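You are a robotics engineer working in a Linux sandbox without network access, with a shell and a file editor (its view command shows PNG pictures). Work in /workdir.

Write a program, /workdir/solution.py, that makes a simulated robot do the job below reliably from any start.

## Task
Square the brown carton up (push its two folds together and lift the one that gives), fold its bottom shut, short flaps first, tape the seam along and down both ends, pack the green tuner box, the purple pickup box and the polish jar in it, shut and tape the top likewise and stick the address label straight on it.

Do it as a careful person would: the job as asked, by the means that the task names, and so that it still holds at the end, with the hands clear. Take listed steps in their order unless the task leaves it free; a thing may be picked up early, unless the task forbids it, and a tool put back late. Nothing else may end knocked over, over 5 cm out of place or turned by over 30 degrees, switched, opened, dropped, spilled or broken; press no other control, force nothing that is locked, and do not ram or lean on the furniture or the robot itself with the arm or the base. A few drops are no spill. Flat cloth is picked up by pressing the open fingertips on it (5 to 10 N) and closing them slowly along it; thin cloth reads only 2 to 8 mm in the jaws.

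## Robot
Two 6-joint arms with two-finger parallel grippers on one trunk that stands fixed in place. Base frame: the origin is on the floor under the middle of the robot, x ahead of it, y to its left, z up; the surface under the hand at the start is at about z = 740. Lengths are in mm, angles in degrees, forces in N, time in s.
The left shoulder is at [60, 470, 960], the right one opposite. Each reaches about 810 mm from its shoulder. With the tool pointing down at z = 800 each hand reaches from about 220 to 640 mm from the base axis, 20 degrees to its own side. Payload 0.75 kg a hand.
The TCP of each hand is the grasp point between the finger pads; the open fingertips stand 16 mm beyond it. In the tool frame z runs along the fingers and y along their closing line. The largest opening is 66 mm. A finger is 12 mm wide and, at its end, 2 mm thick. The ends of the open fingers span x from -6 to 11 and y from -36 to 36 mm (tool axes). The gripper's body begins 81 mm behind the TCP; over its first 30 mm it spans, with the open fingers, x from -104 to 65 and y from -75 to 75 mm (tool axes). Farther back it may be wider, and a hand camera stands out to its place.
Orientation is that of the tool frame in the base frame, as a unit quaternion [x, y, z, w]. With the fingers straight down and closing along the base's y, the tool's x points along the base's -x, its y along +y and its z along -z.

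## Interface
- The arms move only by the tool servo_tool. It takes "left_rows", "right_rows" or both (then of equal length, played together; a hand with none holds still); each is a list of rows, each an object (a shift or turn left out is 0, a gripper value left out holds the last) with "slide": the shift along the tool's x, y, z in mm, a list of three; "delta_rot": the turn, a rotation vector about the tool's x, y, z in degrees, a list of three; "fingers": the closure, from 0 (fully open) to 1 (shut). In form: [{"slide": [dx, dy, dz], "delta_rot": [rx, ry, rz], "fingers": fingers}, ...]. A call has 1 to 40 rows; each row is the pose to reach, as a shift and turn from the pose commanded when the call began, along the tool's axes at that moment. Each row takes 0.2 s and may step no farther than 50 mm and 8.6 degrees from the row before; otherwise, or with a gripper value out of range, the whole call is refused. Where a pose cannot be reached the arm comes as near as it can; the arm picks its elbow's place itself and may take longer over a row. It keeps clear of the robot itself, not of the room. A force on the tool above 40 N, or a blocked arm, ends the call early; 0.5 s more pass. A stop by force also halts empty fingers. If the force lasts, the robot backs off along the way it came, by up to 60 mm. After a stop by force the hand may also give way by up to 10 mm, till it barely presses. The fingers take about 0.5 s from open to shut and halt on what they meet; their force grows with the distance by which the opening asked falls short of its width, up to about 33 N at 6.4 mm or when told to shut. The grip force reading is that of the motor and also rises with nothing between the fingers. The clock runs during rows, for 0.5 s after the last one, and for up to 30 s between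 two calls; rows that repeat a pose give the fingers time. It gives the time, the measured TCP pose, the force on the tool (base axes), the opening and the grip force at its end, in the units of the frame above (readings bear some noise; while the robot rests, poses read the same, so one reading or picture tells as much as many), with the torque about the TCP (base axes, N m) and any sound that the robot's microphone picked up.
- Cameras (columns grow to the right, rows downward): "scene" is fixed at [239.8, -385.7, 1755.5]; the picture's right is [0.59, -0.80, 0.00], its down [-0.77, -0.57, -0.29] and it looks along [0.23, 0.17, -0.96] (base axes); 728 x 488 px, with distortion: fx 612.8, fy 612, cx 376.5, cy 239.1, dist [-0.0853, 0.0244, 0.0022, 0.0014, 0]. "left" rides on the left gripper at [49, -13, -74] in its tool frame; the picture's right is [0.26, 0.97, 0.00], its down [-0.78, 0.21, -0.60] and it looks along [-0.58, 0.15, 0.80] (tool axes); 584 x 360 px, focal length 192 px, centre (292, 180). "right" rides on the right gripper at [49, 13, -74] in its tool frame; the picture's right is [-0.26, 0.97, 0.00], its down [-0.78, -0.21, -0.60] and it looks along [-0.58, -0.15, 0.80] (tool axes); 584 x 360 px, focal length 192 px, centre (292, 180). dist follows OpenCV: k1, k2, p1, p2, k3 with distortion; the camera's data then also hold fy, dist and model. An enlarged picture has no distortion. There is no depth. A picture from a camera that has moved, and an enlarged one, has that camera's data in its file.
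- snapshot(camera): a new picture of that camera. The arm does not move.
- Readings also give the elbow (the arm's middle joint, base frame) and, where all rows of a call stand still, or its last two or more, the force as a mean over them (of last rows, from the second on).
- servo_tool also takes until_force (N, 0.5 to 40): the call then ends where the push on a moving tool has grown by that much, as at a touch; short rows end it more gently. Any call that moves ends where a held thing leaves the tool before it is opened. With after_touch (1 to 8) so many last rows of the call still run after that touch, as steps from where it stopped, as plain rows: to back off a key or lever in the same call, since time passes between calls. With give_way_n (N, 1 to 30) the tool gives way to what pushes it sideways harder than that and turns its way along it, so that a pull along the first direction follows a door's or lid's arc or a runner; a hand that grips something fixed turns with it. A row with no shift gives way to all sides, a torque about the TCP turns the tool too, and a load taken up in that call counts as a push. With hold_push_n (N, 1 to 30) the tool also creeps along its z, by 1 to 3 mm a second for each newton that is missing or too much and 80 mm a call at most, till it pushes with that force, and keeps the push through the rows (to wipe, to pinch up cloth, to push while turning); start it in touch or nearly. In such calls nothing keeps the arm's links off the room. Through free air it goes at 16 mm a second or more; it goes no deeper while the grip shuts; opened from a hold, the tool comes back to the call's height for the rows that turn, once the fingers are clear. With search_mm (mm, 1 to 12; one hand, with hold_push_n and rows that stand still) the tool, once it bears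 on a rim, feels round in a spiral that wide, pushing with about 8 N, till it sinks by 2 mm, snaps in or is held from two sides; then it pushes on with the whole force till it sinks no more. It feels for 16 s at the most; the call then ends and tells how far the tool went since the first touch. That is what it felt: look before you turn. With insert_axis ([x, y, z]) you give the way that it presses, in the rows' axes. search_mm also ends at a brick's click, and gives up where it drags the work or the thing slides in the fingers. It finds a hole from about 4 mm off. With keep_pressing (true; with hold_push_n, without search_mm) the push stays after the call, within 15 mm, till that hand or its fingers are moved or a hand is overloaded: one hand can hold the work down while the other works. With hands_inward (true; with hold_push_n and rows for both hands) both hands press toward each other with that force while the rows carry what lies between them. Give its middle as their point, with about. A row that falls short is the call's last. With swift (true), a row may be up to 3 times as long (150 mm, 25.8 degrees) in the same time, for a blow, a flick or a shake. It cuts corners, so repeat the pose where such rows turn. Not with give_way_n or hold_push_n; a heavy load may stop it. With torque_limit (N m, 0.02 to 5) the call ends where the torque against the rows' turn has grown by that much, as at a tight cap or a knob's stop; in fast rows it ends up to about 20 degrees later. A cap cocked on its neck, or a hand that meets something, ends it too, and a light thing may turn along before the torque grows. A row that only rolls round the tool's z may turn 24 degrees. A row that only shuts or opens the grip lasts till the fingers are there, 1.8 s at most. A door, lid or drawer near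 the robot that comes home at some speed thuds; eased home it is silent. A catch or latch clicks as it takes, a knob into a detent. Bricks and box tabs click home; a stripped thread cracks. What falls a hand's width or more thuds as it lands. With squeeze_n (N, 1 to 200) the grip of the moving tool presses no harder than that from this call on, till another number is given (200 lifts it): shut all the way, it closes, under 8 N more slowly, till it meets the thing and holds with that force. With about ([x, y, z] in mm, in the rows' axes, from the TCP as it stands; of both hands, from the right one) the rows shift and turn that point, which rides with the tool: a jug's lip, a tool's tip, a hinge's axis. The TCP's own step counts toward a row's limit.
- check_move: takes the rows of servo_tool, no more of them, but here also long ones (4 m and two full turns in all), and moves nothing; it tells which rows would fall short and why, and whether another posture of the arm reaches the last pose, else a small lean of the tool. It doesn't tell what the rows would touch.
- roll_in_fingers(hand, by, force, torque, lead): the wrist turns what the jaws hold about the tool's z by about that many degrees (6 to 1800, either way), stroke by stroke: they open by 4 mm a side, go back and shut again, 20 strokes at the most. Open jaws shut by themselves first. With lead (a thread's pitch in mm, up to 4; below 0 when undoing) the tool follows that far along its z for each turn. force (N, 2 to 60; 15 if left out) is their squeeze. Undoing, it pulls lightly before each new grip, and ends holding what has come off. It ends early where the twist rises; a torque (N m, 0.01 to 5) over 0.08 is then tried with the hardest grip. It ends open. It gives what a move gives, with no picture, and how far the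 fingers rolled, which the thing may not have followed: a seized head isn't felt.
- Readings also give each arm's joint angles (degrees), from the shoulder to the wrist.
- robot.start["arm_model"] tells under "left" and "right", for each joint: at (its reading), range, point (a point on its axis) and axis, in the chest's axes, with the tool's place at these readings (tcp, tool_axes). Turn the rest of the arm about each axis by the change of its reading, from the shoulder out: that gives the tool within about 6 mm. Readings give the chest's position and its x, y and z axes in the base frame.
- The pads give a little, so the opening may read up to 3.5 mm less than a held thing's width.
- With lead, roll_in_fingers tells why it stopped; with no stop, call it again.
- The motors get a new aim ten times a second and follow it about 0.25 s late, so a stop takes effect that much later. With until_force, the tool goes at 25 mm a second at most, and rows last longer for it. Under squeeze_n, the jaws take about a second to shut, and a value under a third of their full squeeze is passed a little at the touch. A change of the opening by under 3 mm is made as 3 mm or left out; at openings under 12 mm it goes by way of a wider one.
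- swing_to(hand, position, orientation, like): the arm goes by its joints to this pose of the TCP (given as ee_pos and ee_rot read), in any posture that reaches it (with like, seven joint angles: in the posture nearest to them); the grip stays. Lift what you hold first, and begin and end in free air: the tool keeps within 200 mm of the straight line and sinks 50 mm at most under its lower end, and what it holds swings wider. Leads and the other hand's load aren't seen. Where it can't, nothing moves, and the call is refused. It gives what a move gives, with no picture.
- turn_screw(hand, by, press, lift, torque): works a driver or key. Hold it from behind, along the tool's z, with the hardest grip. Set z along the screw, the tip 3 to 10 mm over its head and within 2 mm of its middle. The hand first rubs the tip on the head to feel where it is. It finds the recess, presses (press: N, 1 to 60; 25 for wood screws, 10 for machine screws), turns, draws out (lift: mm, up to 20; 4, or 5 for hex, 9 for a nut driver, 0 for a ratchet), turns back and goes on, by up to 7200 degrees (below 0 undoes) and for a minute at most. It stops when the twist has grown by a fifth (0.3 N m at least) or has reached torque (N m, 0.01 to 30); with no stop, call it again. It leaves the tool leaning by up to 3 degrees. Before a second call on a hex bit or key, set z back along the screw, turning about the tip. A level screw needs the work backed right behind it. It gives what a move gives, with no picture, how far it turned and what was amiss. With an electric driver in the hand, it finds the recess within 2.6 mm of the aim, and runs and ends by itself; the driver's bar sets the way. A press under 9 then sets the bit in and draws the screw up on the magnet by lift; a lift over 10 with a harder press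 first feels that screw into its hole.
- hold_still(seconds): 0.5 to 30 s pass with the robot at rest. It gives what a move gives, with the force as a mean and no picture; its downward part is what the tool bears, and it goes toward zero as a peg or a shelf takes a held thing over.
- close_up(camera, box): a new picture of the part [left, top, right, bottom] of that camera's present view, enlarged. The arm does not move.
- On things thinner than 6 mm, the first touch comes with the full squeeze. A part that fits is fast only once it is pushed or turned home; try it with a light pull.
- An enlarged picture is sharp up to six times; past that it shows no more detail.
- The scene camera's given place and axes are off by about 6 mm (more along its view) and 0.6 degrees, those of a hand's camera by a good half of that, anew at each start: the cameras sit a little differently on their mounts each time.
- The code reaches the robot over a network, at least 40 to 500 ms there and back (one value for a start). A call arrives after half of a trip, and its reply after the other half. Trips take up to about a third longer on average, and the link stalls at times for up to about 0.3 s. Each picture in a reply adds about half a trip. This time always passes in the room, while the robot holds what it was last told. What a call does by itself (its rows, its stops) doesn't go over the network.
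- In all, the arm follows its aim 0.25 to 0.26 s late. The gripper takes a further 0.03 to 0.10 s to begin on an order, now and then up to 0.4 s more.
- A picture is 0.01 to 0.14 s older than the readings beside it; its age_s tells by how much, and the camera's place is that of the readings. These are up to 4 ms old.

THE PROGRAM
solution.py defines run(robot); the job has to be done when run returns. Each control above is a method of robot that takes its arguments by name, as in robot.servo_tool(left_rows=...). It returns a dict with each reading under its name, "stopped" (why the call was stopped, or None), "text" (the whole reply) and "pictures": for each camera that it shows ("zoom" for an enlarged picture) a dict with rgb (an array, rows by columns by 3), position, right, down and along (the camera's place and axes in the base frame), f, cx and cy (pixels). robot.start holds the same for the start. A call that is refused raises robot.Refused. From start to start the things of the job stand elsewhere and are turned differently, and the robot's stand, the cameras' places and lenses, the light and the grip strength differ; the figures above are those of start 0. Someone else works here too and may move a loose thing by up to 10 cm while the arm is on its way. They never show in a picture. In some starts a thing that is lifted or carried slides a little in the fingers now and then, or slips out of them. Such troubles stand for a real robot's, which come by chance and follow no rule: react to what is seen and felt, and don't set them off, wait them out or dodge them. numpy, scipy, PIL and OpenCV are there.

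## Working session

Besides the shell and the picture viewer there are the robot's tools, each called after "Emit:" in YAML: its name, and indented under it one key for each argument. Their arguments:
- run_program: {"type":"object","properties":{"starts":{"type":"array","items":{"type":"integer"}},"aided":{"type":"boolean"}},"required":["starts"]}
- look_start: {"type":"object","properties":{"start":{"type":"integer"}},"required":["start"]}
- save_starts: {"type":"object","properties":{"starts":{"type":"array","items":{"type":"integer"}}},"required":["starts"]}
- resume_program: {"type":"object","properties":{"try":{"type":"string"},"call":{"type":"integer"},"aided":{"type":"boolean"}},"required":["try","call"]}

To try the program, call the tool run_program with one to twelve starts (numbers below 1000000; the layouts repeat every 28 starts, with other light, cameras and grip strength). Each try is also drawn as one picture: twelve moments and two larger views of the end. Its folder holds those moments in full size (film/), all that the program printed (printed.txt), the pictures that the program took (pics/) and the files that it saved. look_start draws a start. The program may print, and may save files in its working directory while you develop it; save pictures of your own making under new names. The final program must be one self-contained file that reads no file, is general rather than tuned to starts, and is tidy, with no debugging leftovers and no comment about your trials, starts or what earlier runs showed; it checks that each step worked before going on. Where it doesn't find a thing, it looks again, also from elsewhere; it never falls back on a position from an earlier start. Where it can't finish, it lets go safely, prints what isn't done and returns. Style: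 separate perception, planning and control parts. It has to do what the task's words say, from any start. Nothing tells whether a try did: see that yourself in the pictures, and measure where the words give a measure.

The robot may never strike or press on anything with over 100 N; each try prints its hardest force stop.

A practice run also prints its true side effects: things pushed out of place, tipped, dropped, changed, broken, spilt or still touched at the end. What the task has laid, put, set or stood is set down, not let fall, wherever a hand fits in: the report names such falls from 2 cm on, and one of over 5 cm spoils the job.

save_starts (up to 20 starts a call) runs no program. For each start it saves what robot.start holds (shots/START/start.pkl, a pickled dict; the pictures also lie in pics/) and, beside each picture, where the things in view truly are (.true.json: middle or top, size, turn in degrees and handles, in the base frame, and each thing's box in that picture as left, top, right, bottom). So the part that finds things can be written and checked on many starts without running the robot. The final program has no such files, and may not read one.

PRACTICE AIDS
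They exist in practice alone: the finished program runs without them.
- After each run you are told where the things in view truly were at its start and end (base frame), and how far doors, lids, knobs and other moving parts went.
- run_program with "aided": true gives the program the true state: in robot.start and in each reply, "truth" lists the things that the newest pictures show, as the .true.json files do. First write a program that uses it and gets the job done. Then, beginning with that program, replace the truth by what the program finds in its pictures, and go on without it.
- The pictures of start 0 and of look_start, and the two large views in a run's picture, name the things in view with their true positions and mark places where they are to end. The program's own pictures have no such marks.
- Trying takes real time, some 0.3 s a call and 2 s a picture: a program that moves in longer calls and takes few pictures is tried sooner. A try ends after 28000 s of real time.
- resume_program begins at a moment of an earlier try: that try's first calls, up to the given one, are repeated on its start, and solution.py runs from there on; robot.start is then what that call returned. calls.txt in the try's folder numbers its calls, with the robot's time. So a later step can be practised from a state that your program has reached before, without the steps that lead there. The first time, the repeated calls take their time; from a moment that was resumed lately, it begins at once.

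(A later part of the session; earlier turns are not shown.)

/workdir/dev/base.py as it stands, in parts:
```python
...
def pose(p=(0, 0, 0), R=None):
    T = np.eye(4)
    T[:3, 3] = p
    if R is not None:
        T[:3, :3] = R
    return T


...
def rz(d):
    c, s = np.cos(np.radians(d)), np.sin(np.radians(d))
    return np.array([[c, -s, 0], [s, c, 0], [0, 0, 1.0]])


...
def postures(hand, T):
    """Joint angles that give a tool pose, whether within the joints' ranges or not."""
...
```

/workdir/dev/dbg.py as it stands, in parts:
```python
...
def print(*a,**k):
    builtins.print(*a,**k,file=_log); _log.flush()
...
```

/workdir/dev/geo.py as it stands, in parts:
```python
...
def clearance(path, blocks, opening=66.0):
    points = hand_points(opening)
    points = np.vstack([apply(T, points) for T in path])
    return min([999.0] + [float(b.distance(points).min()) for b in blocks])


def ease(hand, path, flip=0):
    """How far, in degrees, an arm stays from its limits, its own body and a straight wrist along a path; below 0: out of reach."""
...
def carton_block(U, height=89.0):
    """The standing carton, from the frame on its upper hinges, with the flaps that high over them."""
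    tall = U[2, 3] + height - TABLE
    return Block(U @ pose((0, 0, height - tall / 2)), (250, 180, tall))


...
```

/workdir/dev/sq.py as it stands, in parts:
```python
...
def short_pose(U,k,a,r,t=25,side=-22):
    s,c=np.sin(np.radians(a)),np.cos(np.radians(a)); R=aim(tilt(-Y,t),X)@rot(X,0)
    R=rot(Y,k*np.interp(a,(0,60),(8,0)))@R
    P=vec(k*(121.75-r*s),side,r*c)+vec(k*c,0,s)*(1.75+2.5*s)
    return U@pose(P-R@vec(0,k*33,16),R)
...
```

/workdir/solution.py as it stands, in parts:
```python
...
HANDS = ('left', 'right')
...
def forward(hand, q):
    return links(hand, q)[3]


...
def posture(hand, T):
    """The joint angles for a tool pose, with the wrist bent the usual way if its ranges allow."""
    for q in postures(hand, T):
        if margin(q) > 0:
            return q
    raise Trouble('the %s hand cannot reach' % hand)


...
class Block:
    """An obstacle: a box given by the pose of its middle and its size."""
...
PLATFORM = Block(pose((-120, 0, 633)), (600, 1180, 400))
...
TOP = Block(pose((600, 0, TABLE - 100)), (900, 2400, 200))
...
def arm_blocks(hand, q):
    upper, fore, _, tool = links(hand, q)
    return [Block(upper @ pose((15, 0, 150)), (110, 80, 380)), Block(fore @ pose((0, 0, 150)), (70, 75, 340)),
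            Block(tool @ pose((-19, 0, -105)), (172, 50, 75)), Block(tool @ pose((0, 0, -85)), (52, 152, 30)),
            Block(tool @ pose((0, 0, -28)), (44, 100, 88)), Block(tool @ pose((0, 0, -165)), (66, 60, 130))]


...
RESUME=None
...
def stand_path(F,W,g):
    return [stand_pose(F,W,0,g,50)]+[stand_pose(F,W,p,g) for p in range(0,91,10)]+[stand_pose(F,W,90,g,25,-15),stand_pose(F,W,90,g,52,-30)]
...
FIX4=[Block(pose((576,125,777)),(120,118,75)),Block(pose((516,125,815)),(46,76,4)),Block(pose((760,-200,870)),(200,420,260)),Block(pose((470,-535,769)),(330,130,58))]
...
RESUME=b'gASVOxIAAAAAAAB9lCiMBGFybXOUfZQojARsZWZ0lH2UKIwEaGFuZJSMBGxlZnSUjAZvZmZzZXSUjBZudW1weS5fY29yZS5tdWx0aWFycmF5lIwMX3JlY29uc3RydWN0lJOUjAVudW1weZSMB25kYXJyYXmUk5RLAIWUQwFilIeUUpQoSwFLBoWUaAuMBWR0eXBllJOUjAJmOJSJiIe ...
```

```bash
cd /workdir; cat dev/geo.py; cat dev/dbg.py; cat dev/sq.py; cat dev/e6.py
```

```text
def lattice(xs, ys, zs):
    return np.array(np.meshgrid(xs, ys, zs), float).reshape(3, -1).T


BODY = np.vstack([lattice((-25, 25), (-75, -38, 0, 38, 75), (-72, -97)),
                  lattice((-104, -65), (-22, 22), (-81, -108, -135)),
                  lattice((45, 66), (-22, 22), (-66, -86)),
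                  lattice((-32, 32), (-28, 28), (-120, -160, -200, -225))])


def hand_points(opening=66.0):
    """Points on the outside of a hand, in the tool frame."""
    fingers = [lattice((-6 - 0.33 * d, 7 + 0.33 * d), [k * (opening / 2 + w) for k in (-1, 1) for w in (0, 2 + 0.35 * d)], (16 - d,))
               for d in (0, 20, 42, 65)]
    return np.vstack(fingers + [BODY])


class Block:
    """An obstacle: a box given by the pose of its middle and its size."""

    def __init__(self, T, size):
        self.T, self.half = T, np.asarray(size, float) / 2

    def distance(self, points):
        d = np.abs((points - self.T[:3, 3]) @ self.T[:3, :3]) - self.half
        return np.linalg.norm(np.maximum(d, 0), axis=-1) + np.minimum(d.max(axis=-1), 0)


PLATFORM = Block(pose((-120, 0, 633)), (600, 1180, 400))


def clearance(path, blocks, opening=66.0):
    points = hand_points(opening)
    points = np.vstack([apply(T, points) for T in path])
    return min([999.0] + [float(b.distance(points).min()) for b in blocks])


def ease(hand, path, flip=0):
    """How far, in degrees, an arm stays from its limits, its own body and a straight wrist along a path; below 0: out of reach."""
    first = postures(hand, path[0])
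    qs = follow(hand, path, first[flip]) if first else None
    if qs is None:
        return -99.0
    points = np.vstack([apply(T, hand_points()) for T in path])
    column = np.hypot(points[:, 0] - 60, points[:, 1] - 470 * SIDE[hand]).min() - 95
    step = np.abs(np.diff(qs, axis=0)).max() if len(qs) > 1 else 0
    return min(min(margin(q) for q in qs), (qs[:, 2].min() - 18), 160 - qs[:, 2].max(), np.abs(qs[:, 4]).min() - 4,
               PLATFORM.distance(points).min() - 8, column, 60 - step)


TOP = Block(pose((600, 0, TABLE - 100)), (900, 2400, 200))
FOREARM = lattice((-30, 30), (-30, 30), (0, 75, 150, 225, 290))


def arm_blocks(hand, q):
    upper, fore, _, tool = links(hand, q)
    return [Block(upper @ pose((15, 0, 150)), (110, 80, 380)), Block(fore @ pose((0, 0, 150)), (70, 75, 340)),
            Block(tool @ pose((-19, 0, -105)), (172, 50, 75)), Block(tool @ pose((0, 0, -85)), (52, 152, 30)),
            Block(tool @ pose((0, 0, -28)), (44, 100, 88)), Block(tool @ pose((0, 0, -165)), (66, 60, 130))]


def carton_block(U, height=89.0):
    """The standing carton, from the frame on its upper hinges, with the flaps that high over them."""
    tall = U[2, 3] + height - TABLE
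    return Block(U @ pose((0, 0, height - tall / 2)), (250, 180, tall))


def way_round(hand, qa, qb, blocks, room=25.0, held=None):
    """Joint angles that take an arm from qa to qb clear of the obstacles."""
    points = hand_points() if held is None else np.vstack([hand_points(), held])
    blocks = blocks + [TOP, PLATFORM, Block(pose((60, 470 * SIDE[hand], 900)), (150, 150, 180))]

    def free(q):
        _, fore, _, tool = links(hand, q)
        P = np.vstack([apply(tool, points), apply(fore, FOREARM)])
        return np.array([b.distance(P).min() for b in blocks]), tool[:3, 3]

    (ca, pa), (cb, pb) = free(qa), free(qb)

    def steps(a, b):
        n = int(np.ceil(np.max(np.abs(b - a) / (3, 3, 4, 6, 6, 6)))) + 1
        return np.linspace(a, b, n + 1)[1:]

    def passable(a, b):
        qs = steps(a, b)
        for q in qs[np.argsort(np.arange(len(qs)) % 4, kind='stable')]:
            c, p = free(q)
            need = np.minimum(room, np.minimum(ca + 0.15 * np.linalg.norm(p - pa), cb + 0.15 * np.linalg.norm(p - pb)) - 3)
            if (c < need).any():
                return False
        return True

    def length(qs):
        return np.linalg.norm(np.diff(qs, axis=0) * (1, 1, 1, 0.6, 0.6, 0.4), axis=1).sum()

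    if passable(qa, qb):
        return list(steps(qa, qb))
    rng = np.random.default_rng(0)
    low, high = vec(-25, -45, 20, -150, 8, -172), vec(115, 68, 150, 150, 122, 172)
    for spread in (0.5, 1.0, 1.6):
        near = [[q] + [v for v in (np.clip(q + spread * rng.normal((0, -14, 0, 0, -8, 0), (16, 14, 14, 14, 22, 14)), low, high)
                                   for _ in range(30)) if passable(q, v)] for q in (qa, qb)]
        for way in sorted(([qa, a, b, qb] for a in near[0] for b in near[1]), key=length)[:150]:
            if passable(way[1], way[2]):
                return [q for a, b in zip(way, way[1:]) if a is not b for q in steps(a, b)]
    raise Trouble('the %s arm finds no way round' % hand)


def travel(rig, hand, T, blocks, fingers=None, held=None):
    other = HANDS[hand == 'left']
    way = way_round(hand, rig.arm[hand].want, posture(hand, T), blocks + arm_blocks(other, rig.arm[other].q), held=held)
    return rig.drive({hand: way}, None if fingers is None else {hand: fingers})
import pickle, time
np.set_printoptions(precision=1, suppress=True, linewidth=200)
def I(v): return ','.join('%d'%round(x) for x in v)
def show(rig, tag='', *hands):
    r=rig.reply
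    s='[%s] t=%.0f'%(tag,r['t'])+(' STOP '+r['stopped'][11:75] if r['stopped'] else '')
    for h in hands or HANDS:
        A=rig.arm[h]
        s+=' | %s %s lag %s rot %s F %s w %.0f'%(h[0].upper(),I(apply(A.at,(0,0,16))),I(A.lag),I(rotvec(A.goal[:3,:3]@A.at[:3,:3].T)),I(A.force),A.width)+(' q '+I(A.q) if margin(A.q)<15 else '')
    extra=[l for l in r['text'].split('\n') if not l.startswith(('stopped','left_','right_','t:','chest','left joints','right joints'))]
    if extra: s+='\n   '+' | '.join(extra)
    print(s)
def truth(r, full=False):
    o=[]; fl={}
    for t in things(r):
        n=t['name'].replace('brown carton','C')
        if 'now' in t: fl[n]=t['now']
        elif n in('C','red tape gun') or full or n not in KNOWN and 'leaflet' not in n: o.append('%s %s y%s t%s'%(n.split()[-1],I(t.get('centre',t.get('top',[]))),t.get('yaw'),t.get('tilt')))
    g=lambda n: '%d'%fl[n] if n in fl else '-'
    o.append('wall '+(g('C right wall') if 'C right wall' in fl else g('C left wall')))
    for e in ('bottom','top'):
        v=[g('C %s %s flap'%(k,e)) for k in ('left','right','front','back')]
        if any(x not in '-0' for x in v): o.append(e[0].upper()+'lrfb '+','.join(v))
    print('     ~','; '.join(o))
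KNOWN=('instruction leaflet','leaflet','green tuner box','purple pickup box','polish jar','address label','label feeder','C inside')
def snap(rig, cam='scene', box=None):
    r=rig.robot.snapshot(camera=cam) if box is None else rig.robot.close_up(camera=cam,box=list(box))
    truth(r); MEMO['truth']=things(r); _dump(rig)
    return r
def zoom_at(rig, P, half, cam='scene'):
    p=rig.robot.start['pictures']['scene'] if cam=='scene' and 'scene' in rig.robot.start.get('pictures',{}) else None
    if p is None:
        if cam=='scene':
            if not hasattr(rig,'_sc'): rig._sc=rig.robot.snapshot(camera='scene')['pictures']['scene']
            p=rig._sc
    d=np.asarray(P,float)-p['position']; z=d@p['along']
    u=p['cx']+p['f']*(d@p['right'])/z; v=p['cy']+p['f']*(d@p['down'])/z; h=half*p['f']/z
    H,W=p['rgb'].shape[:2]
    return snap(rig,cam,[int(max(0,u-1.49*h)),int(max(0,v-h)),int(min(W,u+1.49*h)),int(min(H,v+h))])
import sys, builtins
_log=open('log.txt','w')
def print(*a,**k):
    builtins.print(*a,**k,file=_log); _log.flush()
def tilt(d,a): return unit(-Z*np.cos(np.radians(a))+unit(d)*np.sin(np.radians(a)))
def resync(rig):
    for h in HANDS:
        pass
import base64
RESUME=None
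_states=open('states.pkl','wb')
MEMO={}
def _dump(rig):
    pickle.dump((rig.reply['t'],{'arms':{h:dict(a.__dict__) for h,a in rig.arm.items()},'memo':MEMO}),_states); _states.flush()
def _wrap(name):
    f=getattr(Rig,name)
    def g(self,*a,**k):
        r=f(self,*a,**k); _dump(self); return r
    setattr(Rig,name,g)
_wrap('drive'); _wrap('swing')
OFF4={'left':vec(2.0,-0.1,0.7,-2.4,-4.45,2.9),'right':vec(0.37,0.15,-0.07,-0.75,-0.08,-3.17)}
def start(robot,off=OFF4):
    rig=Rig(robot)
    for h in HANDS: rig.arm[h].offset=off[h].copy(); rig.arm[h].stay()
    if RESUME:
        st=pickle.loads(base64.b64decode(RESUME))
        if 'cmd' in st:
            for h in HANDS: rig.arm[h].sent=st['cmd'][h]
        else:
            for h in HANDS: rig.arm[h].__dict__.update(st['arms'][h])
            MEMO.update(st['memo'])
        rig.take(robot.start); _dump(rig)
    return rig
def things(r):
    t=r.get('truth',[]); return t if isinstance(t,list) else t.get('things',[])
def carton_truth(r):
    T={t['name'].replace('brown carton ','').replace(' flap',''):t for t in things(r)}
    A=[];B=[]
    M={'left bottom':(121.75,0,-47),'right bottom':(-121.75,0,-47),'left top':(121.75,0,47),'right top':(-121.75,0,47),
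       'front bottom':(0,-86.75,-51),'front top':(0,-86.75,51),'back bottom':(0,86.75,-51),'back top':(0,86.75,51)}
    for k,m in M.items():
        if k in T: A.append(m); B.append(T[k]['pivot'])
    for k,m in {'brown carton':(0,-86.75,0),'left wall':(121.75,0,0),'right wall':(-121.75,0,0),'back wall':(0,86.75,0)}.items():
        if k in T: A.append(m); B.append(T[k]['centre'])
    A=np.array(A,float);B=np.array(B,float)
    R=Rotation.align_vectors(B-B.mean(0),A-A.mean(0))[0].as_matrix()
    C=pose(B.mean(0)-R@A.mean(0),R)
    print('     carton',I(C[:3,3]),'ex',I(R[:,0]*100),'ez',I(R[:,2]*100))
    return C
def way(az,down): return vec(np.cos(np.radians(az))*np.cos(np.radians(down)),np.sin(np.radians(az))*np.cos(np.radians(down)),-np.sin(np.radians(down)))
def level(az,down,roll=0): return aim(way(az,down),way(az+90,0))@rz(roll)
def upright(C):
    """level frame of a standing carton: x along the seam toward the left, z up, origin on the hinge plane of the upper short flaps"""
    ex=C[:3,0]*np.sign(C[1,0]); ex=unit(ex*(1,1,0))
    return pose(C[:3,3]+47*Z,np.column_stack([ex,np.cross(Z,ex),Z]))
def seam_truth(r,up='bottom'):
    T={t['name'].replace('brown carton ','').replace(' flap',''):t for t in things(r)}
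    def wall(k):
        for n in (k+' '+up,k+' top',k+' bottom'):
            if n in T: return np.array(T[n]['pivot'],float)*(1,1,0)
    l,r_,f,b=[wall(k) for k in ('left','right','front','back')]
    if l is None or r_ is None:
        return upright(carton_truth(r))
    e=unit(l-r_); e=e*np.sign(e[1]); U=pose((l+r_)/2+Z*(923 if up=='bottom' else 841),np.column_stack([e,np.cross(Z,e),Z]))
    print('     seam',I(U[:3,3]),'yaw %d'%(np.degrees(np.arctan2(e[1],e[0]))-90)); return U
def item(r,name):
    t=[t for t in things(r) if t['name'].startswith(name)][0]
    return pose(t['centre'],rz(t['yaw']))
def down(hand,p,yaw,near):
    """tool-down pose with the tool's x along +-yaw, whichever suits"""
    c=[]
    for k in (0,180):
        T=pose(p,rz(yaw+k)@aim(-Z,Y)); q=postures(hand,T)
        if q and margin(q[0])>0: c.append((abs(q[0][5]-near),k,T))
    return min(c)[2]
def carry(rig,hand,P,to,turn=0):
    yaw=np.degrees(np.arctan2(P[1,0],P[0,0]))
    T=down(hand,(*P[:2,3],766),yaw,20); G=pose((*to,767),rz(turn)@T[:3,:3])
    rig.move(hand,shifted(T,(0,0,110)),fingers=0); rig.move(hand,T,mm=15); rig.grip(hand,1); show(rig,'gripped')
    rig.move(hand,shifted(T,(0,0,70)),shifted(G,(0,0,70))); rig.move(hand,G,mm=12); rig.grip(hand,0); rig.move(hand,shifted(G,(0,0,110)))
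def notch(F,th,pre=0,dz=0,t=25,x=-25):
    """right hand: the lower fingertip in the right fold at shear angle th"""
    s,c=np.sin(np.radians(th)),np.cos(np.radians(th)); R=aim(tilt(Y,t),Y)
    return F@pose(vec(x,-120-170*c+pre,2+170*s+dz)-R@vec(0,-33,16),R)
def stand_pose(F,W,phi,g,back=0,turn=0):
    k=min(1,phi/60); k=k*k*(3-2*k); M=blend(F,W,k); a=np.radians(max(phi,60))
    roll=k*(88.5*np.sin(a)-136.5*np.cos(a)-88.5); a=np.radians(phi)
    return M@pose((roll,0,136.5*np.sin(a)+88.5*np.cos(a)+2*np.sin(2*a)+min(2,phi/3)),ry(phi))@pose((-108-back,g[0]*121.75,g[1]),level(0,g[2]+turn))
def stand_path(F,W,g):
    return [stand_pose(F,W,0,g,50)]+[stand_pose(F,W,p,g) for p in range(0,91,10)]+[stand_pose(F,W,90,g,25,-15),stand_pose(F,W,90,g,52,-30)]
def best_stand(F,W):
    return max((ease('right',stand_path(F,W,g)),g) for g in [(k,z,t) for k in (1,-1) for z in (-40,-20,0,25,50) for t in (5,12,20,28,35)])
def short_pose(U,k,a,r,t=25,side=-22):
    s,c=np.sin(np.radians(a)),np.cos(np.radians(a)); R=aim(tilt(-Y,t),X)@rot(X,0)
    R=rot(Y,k*np.interp(a,(0,60),(8,0)))@R
    P=vec(k*(121.75-r*s),side,r*c)+vec(k*c,0,s)*(1.75+2.5*s)
    return U@pose(P-R@vec(0,k*33,16),R)
def spiral(a): return np.interp(a,(-15,0,45,70,135),(76,76,52,48,48))
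def long_pose(U,hand,a,r=65,st=10):
    k=SIDE[hand]; s,c=np.sin(np.radians(a)),np.cos(np.radians(a))
    R=aim(tilt(-k*X,45 if k>0 else 30),k*Y); R=R if R[2,0]<0 and k>0 or R[2,0]>0 and k<0 else R@rz(180)
    n=vec(0,k*c,s); P=vec(st,k*(86.75-r*s),4+r*c)+n*(1.75+2*c+4*s)
    return U@tip_pose(P,R)

FIX4=[Block(pose((576,125,777)),(120,118,75)),Block(pose((516,125,815)),(46,76,4)),Block(pose((760,-200,870)),(200,420,260)),Block(pose((470,-535,769)),(330,130,58))]
def run(robot):
    rig=start(robot); C=carton_truth(snap(rig))
    F=pose((*C[:2,3],740),rz(np.degrees(np.arctan2(C[1,2],C[0,2])))); W=pose((400,-180,740),rz(28))
    e,g=best_stand(F,W); print(e,g); P=stand_path(F,W,g); T=P[0]
    travel(rig,'right',T,FIX4+[Block(F@pose((0,0,88)),(273,250,177))],0.3); rig.move('right',P[1],mm=12); rig.grip('right',1); show(rig,'gripped','right')
    for a in (0,60):
        rig.play({'right':[stand_pose(F,W,p,g) for p in np.arange(a+2.5,min(a+61,91),2.5)]}); show(rig,'phi','right'); carton_truth(snap(rig))
    rig.grip('right',0.3); rig.move('right',*P[-2:],mm=12); show(rig,'off','right')
    for k in (-1,1):
        U=seam_truth(snap(rig)) if not hasattr(robot,'pics') else W@pose((0,0,183),rz(90))
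        travel(rig,'right',short_pose(U,k,-15,98),FIX4+[carton_block(U)],0); rig.move('right',short_pose(U,k,-15,76),mm=10)
        a0=-15
        for a in (20,50,90,135):
            rig.play({'right':[short_pose(U,k,x,spiral(x)) for x in np.linspace(a0,a,9)[1:]]}); a0=a; show(rig,'a %d'%a,'right'); seam_truth(snap(rig))
        rig.play({'right':[short_pose(U,k,x,50) for x in np.linspace(135,70,8)[1:]]}); rig.move('right',shifted(rig.goal('right'),(0,0,85)))
    seam_truth(snap(rig))
```

View /workdir/start0/pics/000_scene.png

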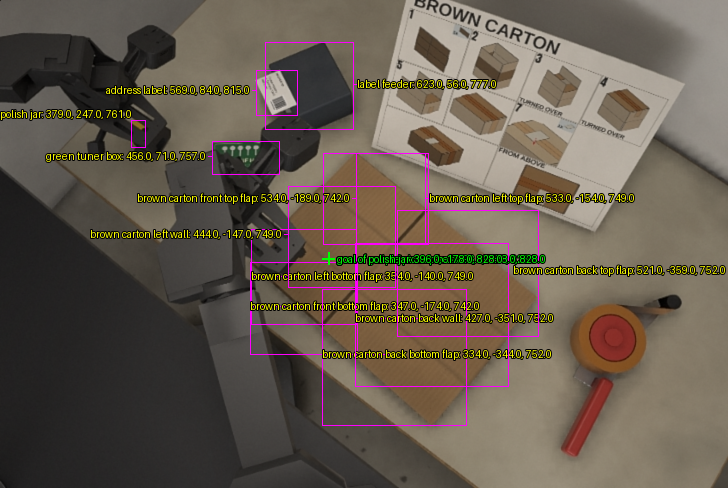

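```bash
cd /workdir; cat mk.py dry.py lg.sh sim.sh dev/gun0.py dev/mont.py; python3 -c "
import json
d=json.load(open('shots/4/pics/000_scene.true.json'))
d=d if isinstance(d,list) else d.get('things',d)
for t in d: print(t)
"; ls runs | tail -5
```

```text
#!/usr/bin/env python3
"""mk.py file... [@try:call]  -> solution.py"""
import sys,glob,pickle,base64,py_compile
src=''; res=None
for a in sys.argv[1:]:
    if a.startswith('@'): res=a[1:].split(':')
    else: src+=open('/workdir/dev/'+a+'.py').read()+'\n'
if res:
    d=glob.glob('/workdir/runs/%03d_*'%int(res[0]))[0]
    t=[float(l.split()[1]) for l in open(d+'/calls.txt') if l.split()[0]==res[1]][0]
    best=None
    with open(d+'/states.pkl','rb') as f:
        try:
            while True:
                s=pickle.load(f)
                if s[0]<=t+0.06: best=s
        except EOFError: pass
    print('resume',d,'t',t,'state t',best[0])
    src+='\nRESUME=%r\n'%base64.b64encode(pickle.dumps(best[1]))
open('/workdir/solution.py','w').write(src)
compile(src,'solution.py','exec')
#!/usr/bin/env python3
import os,sys,json,glob; os.chdir('/workdir/tmp')
g={'__name__':'sol'}; exec(open('/workdir/solution.py').read(),g)
np,pickle,base64=g['np'],g['pickle'],g['base64']
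class Mock:
    def __init__(s):
        s.t=0
        if g['RESUME']:
            st=pickle.loads(base64.b64decode(g['RESUME'])); s.sent={h:st['arms'][h]['sent'] for h in g['HANDS']}; s.q={h:st['arms'][h]['read'] for h in g['HANDS']}; s.truth=st['memo'].get('truth',[])
        else:
            d=pickle.load(open('/workdir/shots/4/start.pkl','rb')); s.q={h:np.delete(np.array(d[h+'_joint angles']),2) for h in g['HANDS']}; s.sent={h:g['forward'](h,s.q[h]) for h in g['HANDS']}
            s.truth=json.load(open('/workdir/shots/4/pics/000_scene.true.json'))['things']
        if os.path.exists('/workdir/tmp/truth.pkl') and not s.truth: s.truth=pickle.load(open('/workdir/tmp/truth.pkl','rb'))
        s.pics=pickle.load(open('/workdir/shots/4/start.pkl','rb'))['pictures']; s.start=s.reply()
    def reply(s):
        r={'t':s.t,'stopped':None,'text':'','truth':s.truth,'pictures':dict(s.pics,zoom=s.pics['scene'])}
        for h in g['HANDS']: r.update({h+'_joint angles':np.insert(s.q[h],2,0),h+'_force':[0,0,0],h+'_torque':[0,0,0],h+'_grip_width':22.0,h+'_ee_pos':g['forward'](h,s.q[h])[:3,3],h+'_ee_rot':g['Rotation'].from_matrix(g['forward'](h,s.q[h])[:3,:3]).as_quat()})
        return r
    def servo_tool(s,**k):
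        for h in g['HANDS']:
            for row in k.get(h+'_rows',[]):
                T=s.sent[h]@g['pose'](row['slide'],g['from_rotvec'](row.get('delta_rot',(0,0,0)))); q=g['follow'](h,[T],s.q[h])
                if q is None: print('short',h)
                else: s.q[h]=q[0]
            if h+'_rows' in k: s.sent[h]=T; n=len(k[h+'_rows'])
        s.t+=0.2*n+0.8; return s.reply()
    def swing_to(s,hand,position,orientation,like):
        s.sent[hand]=g['pose'](position,g['Rotation'].from_quat(orientation).as_matrix()); s.q[hand]=np.delete(np.array(like),2); s.t+=3; return s.reply()
    def snapshot(s,**k): return s.reply()
    close_up=hold_still=snapshot
try: g['run'](Mock()); print('dry ok')
except Exception as e:
    import traceback; print(''.join(traceback.format_exc().splitlines(True)[-8:])[-700:]); os.system('tail -22 log.txt | cut -c1-170'); open('/workdir/solution.py','a').write('\n'); sys.exit(1)
if len(sys.argv)>1: os.system("grep -E '^\\[|read' log.txt | grep -v '%s read' | cut -c1-170 | paste - - | sed 's/lag.* w / /; s/stop=None//'"%{'r':'l','l':'r'}[sys.argv[1]])
#!/bin/bash
d=$(ls -d /workdir/runs/* | tail -1)
grep -v -E "stops so|times; it has" $d/log.txt | awk '/^     /{sub(/^ +/," ");printf "%s",$0;next}{printf "\n%s",$0}' | cut -c1-${1:-260}; echo; grep -v '^$' $d/printed.txt | tail -${2:-4} | cut -c1-200; tail -1 $d/calls.txt | cut -c1-60
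#!/bin/bash
# offline: evaluate python with solution.py loaded
cd /workdir/tmp; python3 -c "
exec(open('/workdir/solution.py').read())
from builtins import print
np.set_printoptions(precision=0,suppress=True)
$1"
ROLLER=vec(105.7,-62.3,0)
GT=pose((-80,-22.5,-5),np.diag([-1.0,1,-1]))
def gun_up(P,psi,lean):
    """gun pose with the roller's centre at P, tool azimuth psi, handle leaning toward travel by lean"""
    a=vec(np.cos(np.radians(psi)),np.sin(np.radians(psi)),0); w=-a
    R=np.column_stack([-Z,np.cross(w,-Z),w])@rz(lean)
    return pose(np.asarray(P,float)-R@ROLLER,R)
def GTd(d,u=-80): return pose((u,-22.5,-3),ry(-d)@np.diag([-1.0,1,-1]))
import sys,glob,cv2,numpy as np,os
# usage: mont.py rundir [cols] [width] [filter...]
d=sys.argv[1]; d=d if os.path.isdir(d) else sorted(glob.glob('/workdir/runs/%03d_*'%int(d)))[0] if d!='last' else sorted(glob.glob('/workdir/runs/*'))[-1]
cols=int(sys.argv[2]); w=int(sys.argv[3]); sel=sys.argv[4:]
fs=[f for f in sorted(glob.glob(d+'/pics/*.png')) if not os.path.basename(f).startswith('000')]
if sel:
    out=[]
    for s in sel:
        if ':' in s: out+=fs[slice(*[int(a) if a else None for a in s.split(':')])]
        else: out+=[f for f in fs if s in os.path.basename(f)]
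    fs=out
h=int(w*0.66); ims=[]
for f in fs:
    im=cv2.imread(f); k=min(w/im.shape[1],h/im.shape[0]); im=cv2.resize(im,None,fx=k,fy=k,interpolation=cv2.INTER_AREA)
    im=(255*(im/255.)**0.75).astype(np.uint8)
    c=np.zeros((h,w,3),np.uint8); c[:im.shape[0],:im.shape[1]]=im[:h,:w]
    cv2.putText(c,os.path.basename(f)[:-4],(5,18),0,0.55,(0,255,255),1); ims.append(c)
while len(ims)%cols: ims.append(np.zeros_like(ims[0]))
cv2.imwrite('/workdir/tmp/m.jpg',np.vstack([np.hstack(ims[i:i+cols]) for i in range(0,len(ims),cols)]),[1,88]); print(d,len(fs))
{'name': 'brown carton', 'centre': [445.0, -115.0, 742.0], 'size': [240.0, 101.0, 4.0], 'yaw': -90.0, 'tilt': 0, 'foot_top_z': [740.0, 743.0]}
{'name': 'green tuner box', 'centre': [444.0, 108.0, 757.0], 'size': [115.0, 50.0, 34.0], 'yaw': 102.0, 'tilt': 0, 'foot_top_z': [740.0, 774.0], 'box': [277, 234, 325, 266]}
{'name': 'brown carton inside', 'top': [400.0, -115.0, 828.0], 'size': [228.0, 158.0], 'yaw': -90.0}
{'name': 'purple pickup box', 'centre': [332.0, 126.0, 759.0], 'size': [90.0, 52.0, 38.0], 'yaw': 155.0, 'tilt': 0, 'foot_top_z': [740.0, 778.0], 'box': [230, 243, 273, 269]}
{'name': 'polish jar', 'centre': [353.0, 249.0, 761.0], 'size': [52.0, 52.0, 42.0], 'yaw': -56.0, 'tilt': 0, 'foot_top_z': [740.0, 782.0], 'box': [229, 225, 252, 246]}
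{'name': 'address label', 'centre': [516.0, 125.0, 815.0], 'size': [76.0, 46.0, 0.0], 'yaw': -90.0, 'tilt': 0, 'foot_top_z': [815.0, 816.0], 'box': [308, 211, 340, 224]}
{'name': 'label feeder', 'centre': [576.0, 125.0, 777.0], 'size': [120.0, 118.0, 75.0], 'yaw': -90.0, 'tilt': 0, 'foot_top_z': [740.0, 815.0], 'box': [315, 204, 380, 254]}
{'name': 'brown carton left bottom flap', 'centre': [355.0, -80.0, 749.0], 'handles': [[320.0, -107.0, 750.0]], 'moves': 'turns', 'axis': [0.0, -1.0, 0.03], 'pivot': [398.0, -80.0, 749.0], 'now': 0.0, 'shut_open': [90.0, 0.0], 'box': [266, 274, 341, 314]}
{'name': 'brown carton front bottom flap', 'centre': [351.0, -115.0, 742.0], 'handles': [[316.0, -76.0, 742.0]], 'moves': 'turns', 'axis': [0.0, 1.0, 0.0], 'pivot': [394.0, -115.0, 742.0], 'now': 0.0, 'shut_open': [90.0, 0.0], 'box': [264, 285, 335, 335]}
{'name': 'brown carton back bottom flap', 'centre': [351.0, -285.0, 752.0], 'handles': [[316.0, -324.0, 752.0]], 'moves': 'turns', 'axis': [0.0, -1.0, 0.0], 'pivot': [394.0, -285.0, 752.0], 'now': 0.0, 'shut_open': [90.0, 0.0], 'box': [300, 303, 412, 376]}
{'name': 'brown carton left wall', 'centre': [445.0, -80.0, 749.0], 'moves': 'turns', 'axis': [-1.0, 0.0, 0.0], 'pivot': [445.0, -165.0, 750.0], 'now': 2.0, 'shut_open': [90.0, 0.0], 'box': [302, 264, 383, 302]}
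{'name': 'brown carton back wall', 'centre': [445.0, -285.0, 752.0], 'moves': 'turns', 'axis': [-1.0, 0.0, 0.0], 'pivot': [445.0, -405.0, 750.0], 'now': 178.0, 'shut_open': [90.0, 0.0], 'box': [339, 289, 463, 361]}
{'name': 'brown carton right bottom flap', 'centre': [355.0, -320.0, 745.0], 'handles': [[320.0, -293.0, 744.0]], 'moves': 'turns', 'axis': [0.0, 1.0, -0.03], 'pivot': [398.0, -320.0, 745.0], 'now': -0.0, 'shut_open': [90.0, 0.0], 'box': [320, 335, 414, 378]}
{'name': 'brown carton right wall', 'centre': [445.0, -320.0, 745.0], 'moves': 'turns', 'axis': [-1.0, 0.0, 0.0], 'pivot': [445.0, -235.0, 743.0], 'now': 2.0, 'shut_open': [90.0, 0.0], 'box': [414, 344, 461, 362]}
{'name': 'brown carton left top flap', 'centre': [535.0, -80.0, 749.0], 'handles': [[570.0, -80.0, 749.0]], 'moves': 'turns', 'axis': [0.0, 1.0, -0.03], 'pivot': [492.0, -80.0, 749.0], 'now': 0.0, 'shut_open': [90.0, 0.0], 'box': [342, 256, 417, 289]}
{'name': 'brown carton front top flap', 'centre': [539.0, -115.0, 742.0], 'handles': [[574.0, -115.0, 742.0]], 'moves': 'turns', 'axis': [0.0, -1.0, 0.0], 'pivot': [496.0, -115.0, 742.0], 'now': 0.0, 'shut_open': [90.0, 0.0]}
029_start4
030_start4
031_start4
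032_start4
033_start4
```

```bash
cd /workdir; ./mk.py base geo dbg sq e6 @31:71; ./dry.py; cat > /tmp/t.py <<'E'
U=pose((400,-180,923),rz(118))
for k in (-1,1):
    for a,r in ((-15,98),(-15,76),(0,76),(45,52),(90,48),(135,48)):
        T=short_pose(U,k,a,r); print(k,a,postures('right',T)[0],clearance([T],[carton_block(U)]),clearance([T],[carton_block(U)],0), ease('right',[T]))
E
./sim.sh "$(cat /tmp/t.py)"
```

```text
resume /workdir/runs/031_start4 t 104.1 state t 104.1
     ~ C 447,-160,742 y-91.0 t0; wall 83
     carton 446,-170,828 ex 1,100,3 ez 100,-1,0
10.52942908661231 (1, 50, 5)
Traceback (most recent call last):
  File "/workdir/./dry.py", line 31, in <module>
    try: g['run'](Mock()); print('dry ok')
         ~~~~~~~~^^^^^^^^
  File "<string>", line 622, in run
  File "<string>", line 469, in travel
  File "<string>", line 464, in way_round
sol.Trouble: the right arm finds no way round

-1 -15 [ 21.   2.  95.  12.  58. -10.] 11.631152966950822 6.760094433348627 54.44786075868968
-1 -15 [ 22.   3.  99.  12.  54. -10.] -9.619215211408687 -14.211927543090837 50.375999303526896
-1 0 [25.  3. 99. 11. 54. -6.] -6.7441129257179 -11.615171459320095 50.25266157440566
-1 45 [ 33.   5. 104.  -1.  46.   6.] -50.39616942765883 -51.617651812246436 42.45573274961857
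-1 90 [ 37.   8. 107.  -6.  40.  12.] -74.34415450925657 -74.34415450925657 36.46501844238681
-1 135 [ 35.  11. 111.  -5.  34.  11.] -88.77815113851243 -81.67856236403071 29.78686304002001
1 -15 [ 61.  16.  78. -21.  70.  36.] 11.631152966950822 6.760094433348627 54.373802899736475
1 -15 [ 60.  15.  82. -21.  66.  37.] -9.619215211408687 -14.211927543090837 54.59470080748457
1 0 [ 58.  13.  84. -21.  65.  34.] -6.7441129257179 -11.615171459320095 56.60102777635026
1 45 [ 51.  10.  96. -14.  52.  30.] -50.39616942765883 -51.617651812246436 47.77638406165761
1 90 [ 48.  11. 102. -12.  44.  28.] -74.34415450925657 -74.3441545092566 39.55195033590011
1 135 [ 50.  15. 105. -15.  38.  32.] -88.77815113851241 -81.67856236403074 34.154403374085376
```

```bash
cd /workdir; sed -n 622p solution.py | cut -c1-120; cat > /tmp/t.py <<'E'
st=pickle.loads(base64.b64decode(RESUME))
for h in HANDS: print(h,st['arms'][h]['want'],forward(h,st['arms'][h]['want'])[:3,3])
F=pose((446,-170,740),rz(-0.5)); W=pose((400,-180,740),rz(28))
P=stand_path(F,W,(1,50,5)); T=P[0]; print(T[:3,3],posture('right',T))
for b in FIX4+[Block(F@pose((0,0,88)),(273,250,177)),PLATFORM,TOP]+arm_blocks('left',st['arms']['left']['want']): print(clearance([T],[b]),clearance([forward('right',st['arms']['right']['want'])],[b]))
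E
./sim.sh "$(cat /tmp/t.py)"
```

```text
    travel(rig,'right',T,FIX4+[Block(F@pose((0,0,88)),(273,250,177))],0.3); rig.move('right',P[1],mm=12); rig.grip('righ
left [  37.   17.  105. -128.  -43.    2.] [380.  99. 922.]
right [21.  6. 95. 25. 71. 14.] [ 421. -250. 1012.]
[289. -47. 878.] [ 86.  43. 101. -90.  84. 144.]
232.00720567343674 352.7433793803448
219.276538153534 363.3082325498216
354.1646766032223 155.14730952668987
365.59254563885213 268.553549330685
5.0379503740460905 66.55120406976494
17.454946199324297 277.977272169482
78.50342894729022 243.05120406976494
379.81085184170774 617.042253671754
252.1557495459629 394.73663000654335
136.3350371967367 338.0745146376482
174.13999805437572 301.3548939303174
101.57749184437861 271.99889378364367
198.72412194883736 355.28305947302607
```

```bash
cd /workdir; sed -i "s/travel(rig,'right',T,FIX4+\[Block(F@pose((0,0,88)),(273,250,177))\],0.3); rig.move('right',P\[1\],mm=12)/travel(rig,'right',shifted(T,(0,0,110)),FIX4+[Block(F@pose((0,0,88)),(273,250,177))],0.3); rig.move('right',T,P[1],mm=15)/" dev/e6.py; ./mk.py base geo dbg sq e6 @31:71; ./dry.py
```

```text
resume /workdir/runs/031_start4 t 104.1 state t 104.1
dry ok
```

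Emit:
resume_program:
  try: "031_start4"
  call: 71
  aided: true

```text
start 4: the program ran to its end; ended at 166 s after 35 calls; force stops 1, the hardest at 40 N; side effects: none; picture: runs/034_start4/film.png
truly, at the start (base frame, mm): brown carton middle [445.0, -115.0, 742.0], turned -90.0 degrees; green tuner box middle [444.0, 108.0, 757.0], turned 102.0 degrees; brown carton inside top [400.0, -115.0, 828.0], turned -90.0 degrees; purple pickup box middle [332.0, 126.0, 759.0], turned 155.0 degrees; polish jar middle [353.0, 249.0, 761.0], turned -56.0 degrees; address label middle [516.0, 125.0, 815.0], turned -90.0 degrees; label feeder middle [576.0, 125.0, 777.0], turned -90.0 degrees; brown carton left bottom flap middle [355.0, -80.0, 749.0], turned to 0.0 degrees (shut 90.0, open 0.0); brown carton front bottom flap middle [351.0, -115.0, 742.0], turned to 0.0 degrees (shut 90.0, open 0.0); brown carton back bottom flap middle [351.0, -285.0, 752.0], turned to 0.0 degrees (shut 90.0, open 0.0); brown carton left wall middle [445.0, -80.0, 749.0], turned to 2.0 degrees (shut 90.0, open 0.0); brown carton back wall middle [445.0, -285.0, 752.0], turned to 178.0 degrees (shut 90.0, open 0.0); brown carton right bottom flap middle [355.0, -320.0, 745.0], turned to -0.0 degrees (shut 90.0, open 0.0); brown carton right wall middle [445.0, -320.0, 745.0], turned to 2.0 degrees (shut 90.0, open 0.0); brown carton left top flap middle [535.0, -80.0, 749.0], turned to 0.0 degrees (shut 90.0, open 0.0); brown carton front top flap middle [539.0, -115.0, 742.0], turned to 0.0 degrees (shut 90.0, open 0.0)
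truly, at the end (base frame, mm): brown carton middle [298.0, -173.0, 876.0], turned -57.0 degrees; purple pickup box middle [333.0, 351.0, 759.0], turned 156.0 degrees; polish jar middle [353.0, 249.0, 761.0], turned -56.0 degrees; brown carton back bottom flap middle [453.0, -95.0, 970.0], turned to 0.0 degrees (shut 90.0, open 0.0); brown carton front bottom flap middle [297.0, -174.0, 970.0], turned to -1.5 degrees (shut 90.0, open 0.0); brown carton right bottom flap middle [441.0, -235.0, 966.0], turned to 1.5 degrees (shut 90.0, open 0.0); brown carton left bottom flap middle [309.0, -31.0, 966.0], turned to -0.9 degrees (shut 90.0, open 0.0); brown carton left wall middle [309.0, -32.0, 876.0], turned to 83.4 degrees (shut 90.0, open 0.0); brown carton back wall middle [453.0, -95.0, 876.0], turned to 96.6 degrees (shut 90.0, open 0.0); brown carton left top flap middle [309.0, -32.0, 787.0], turned to 0.0 degrees (shut 90.0, open 0.0); brown carton right wall middle [442.0, -236.0, 876.0], turned to 83.4 degrees (shut 90.0, open 0.0); brown carton back top flap middle [452.0, -96.0, 783.0], turned to 1.3 degrees (shut 90.0, open 0.0); brown carton front top flap middle [299.0, -172.0, 783.0], turned to 1.5 degrees (shut 90.0, open 0.0); brown carton right top flap middle [442.0, -236.0, 787.0], turned to -0.0 degrees (shut 90.0, open 0.0)
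truly, parts that move: brown carton left bottom flap turns from 90 (shut) to 0 (open) degrees: 0 at the start, -1.9 to 0 on the way, -0.9 at the end; brown carton front bottom flap turns from 90 (shut) to 0 (open) degrees: 0 at the start, -1.5 to 0.2 on the way, -1.5 at the end; brown carton back bottom flap turns from 90 (shut) to 0 (open) degrees: 0 at the start, 0 to 0 on the way, 0 at the end; brown carton left wall turns from 90 (shut) to 0 (open) degrees: 2 at the start, 2 to 132 on the way, 83.4 at the end; brown carton back wall turns from 90 (shut) to 0 (open) degrees: 178 at the start, 48 to 178 on the way, 96.6 at the end; brown carton right bottom flap turns from 90 (shut) to 0 (open) degrees: -0 at the start, -0 to 2.5 on the way, 1.5 at the end; brown carton right wall turns from 90 (shut) to 0 (open) degrees: 2 at the start, 2 to 132 on the way, 83.4 at the end; brown carton left top flap turns from 90 (shut) to 0 (open) degrees: 0 at the start, 0 to 0 on the way, 0 at the end
```

```bash
cd /workdir; ./lg.sh 230; python3 dev/mont.py last 4 400
```

```text
 ~ C 447,-160,742 y-91.0 t0; wall 83 carton 446,-170,828 ex 1,100,3 ez 100,-1,0
10.52942908661231 (1, 50, 5)
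[gripped] t=116 | R 356,-48,879 lag 0,0,-2 rot 0,0,0 F -3,-11,5 w 2
[phi] t=121 | R 267,-113,1008 lag 1,1,2 rot 0,0,0 F -6,-10,-6 w 2 ~ C 264,-250,859 y-59.0 t60; wall 87; Blrfb -1,0,0,0; Tlrfb 0,0,1,0 carton 331,-214,902 ex -51,86,2 ez 42,27,-87
[phi] t=125 | R 385,-51,973 lag 1,1,-2 rot 0,0,0 F -18,-21,-9 w 2 ~ C 326,-218,880 y-59.0 t90; wall 86; Tlrfb 0,0,1,0 carton 403,-177,879 ex -50,86,2 ez -1,2,-100
[off] t=129 | R 392,-45,1023 lag 1,-1,1 rot 0,0,0 F 11,15,4 w 46
[a 20] t=136 | R 453,-233,990 lag -1,2,-1 rot 0,0,0 F 2,-1,6 w 66 ~ C 316,-198,876 y-59.0 t90; wall 82; Blrfb 0,1,0,0; Tlrfb 0,0,1,0 seam 395,-162,923 yaw 31
[a 50] t=139 | R 444,-216,960 lag 0,0,0 rot 0,0,0 F 3,0,6 w 66 ~ C 307,-181,876 y-57.0 t90; wall 82; Blrfb 0,1,0,0; Tlrfb 0,0,1,0 seam 386,-145,923 yaw 32
[a 90] t=142 | R 441,-206,935 lag -3,1,-7 rot 0,1,0 F 4,0,14 w 66 ~ C 302,-176,876 y-57.0 t90; wall 83; Blrfb 0,2,-1,0; Tlrfb 0,0,0,1 seam 380,-137,923 yaw 33
[a 135] t=144 STOP row 7 (right hand): the force on the tool passed its limit at 40 | R 453,-203,938 lag 0,0,0 rot 0,0,0 F -4,-4,1 w 66 ~ C 307,-173,876 y-56.0 t90; wall 83; Blrfb 0,0,-1,0; Tlrfb 0,0,-3,5 seam 385,-134,923 yaw 33
[a 20] t=154 | R 388,-106,995 lag -1,-2,-7 rot -1,1,0 F 8,14,2 w 66 ~ C 298,-173,876 y-57.0 t90; wall 83; Blrfb 0,1,-1,0; Tlrfb 0,0,1,1 seam 376,-134,923 yaw 33
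[a 50] t=157 | R 396,-122,967 lag -1,-2,-7 rot -1,1,0 F 8,12,2 w 66 ~ C 298,-173,876 y-57.0 t90; wall 83; Blrfb 0,1,-1,0; Tlrfb 0,0,1,1 seam 376,-134,923 yaw 33
[a 90] t=160 | R 402,-132,937 lag -1,-1,-9 rot -1,1,0 F 1,2,5 w 66 ~ C 298,-173,876 y-57.0 t90; wall 83; Blrfb 0,1,-1,0; Tlrfb 0,0,1,1 seam 376,-134,923 yaw 33
[a 135] t=162 | R 397,-120,901 lag -2,-3,-9 rot -1,1,0 F 2,1,6 w 66 ~ C 298,-173,876 y-57.0 t90; wall 83; Blrfb 0,1,-1,0; Tlrfb 0,0,1,1 seam 376,-134,923 yaw 33 ~ C 298,-173,876 y-57.0 t90; wall 83; Blrfb 0,1,-1,0; Tlrfb 0,0,1,1 s

106 166.3 s snapshot
/workdir/runs/034_start4 12
```

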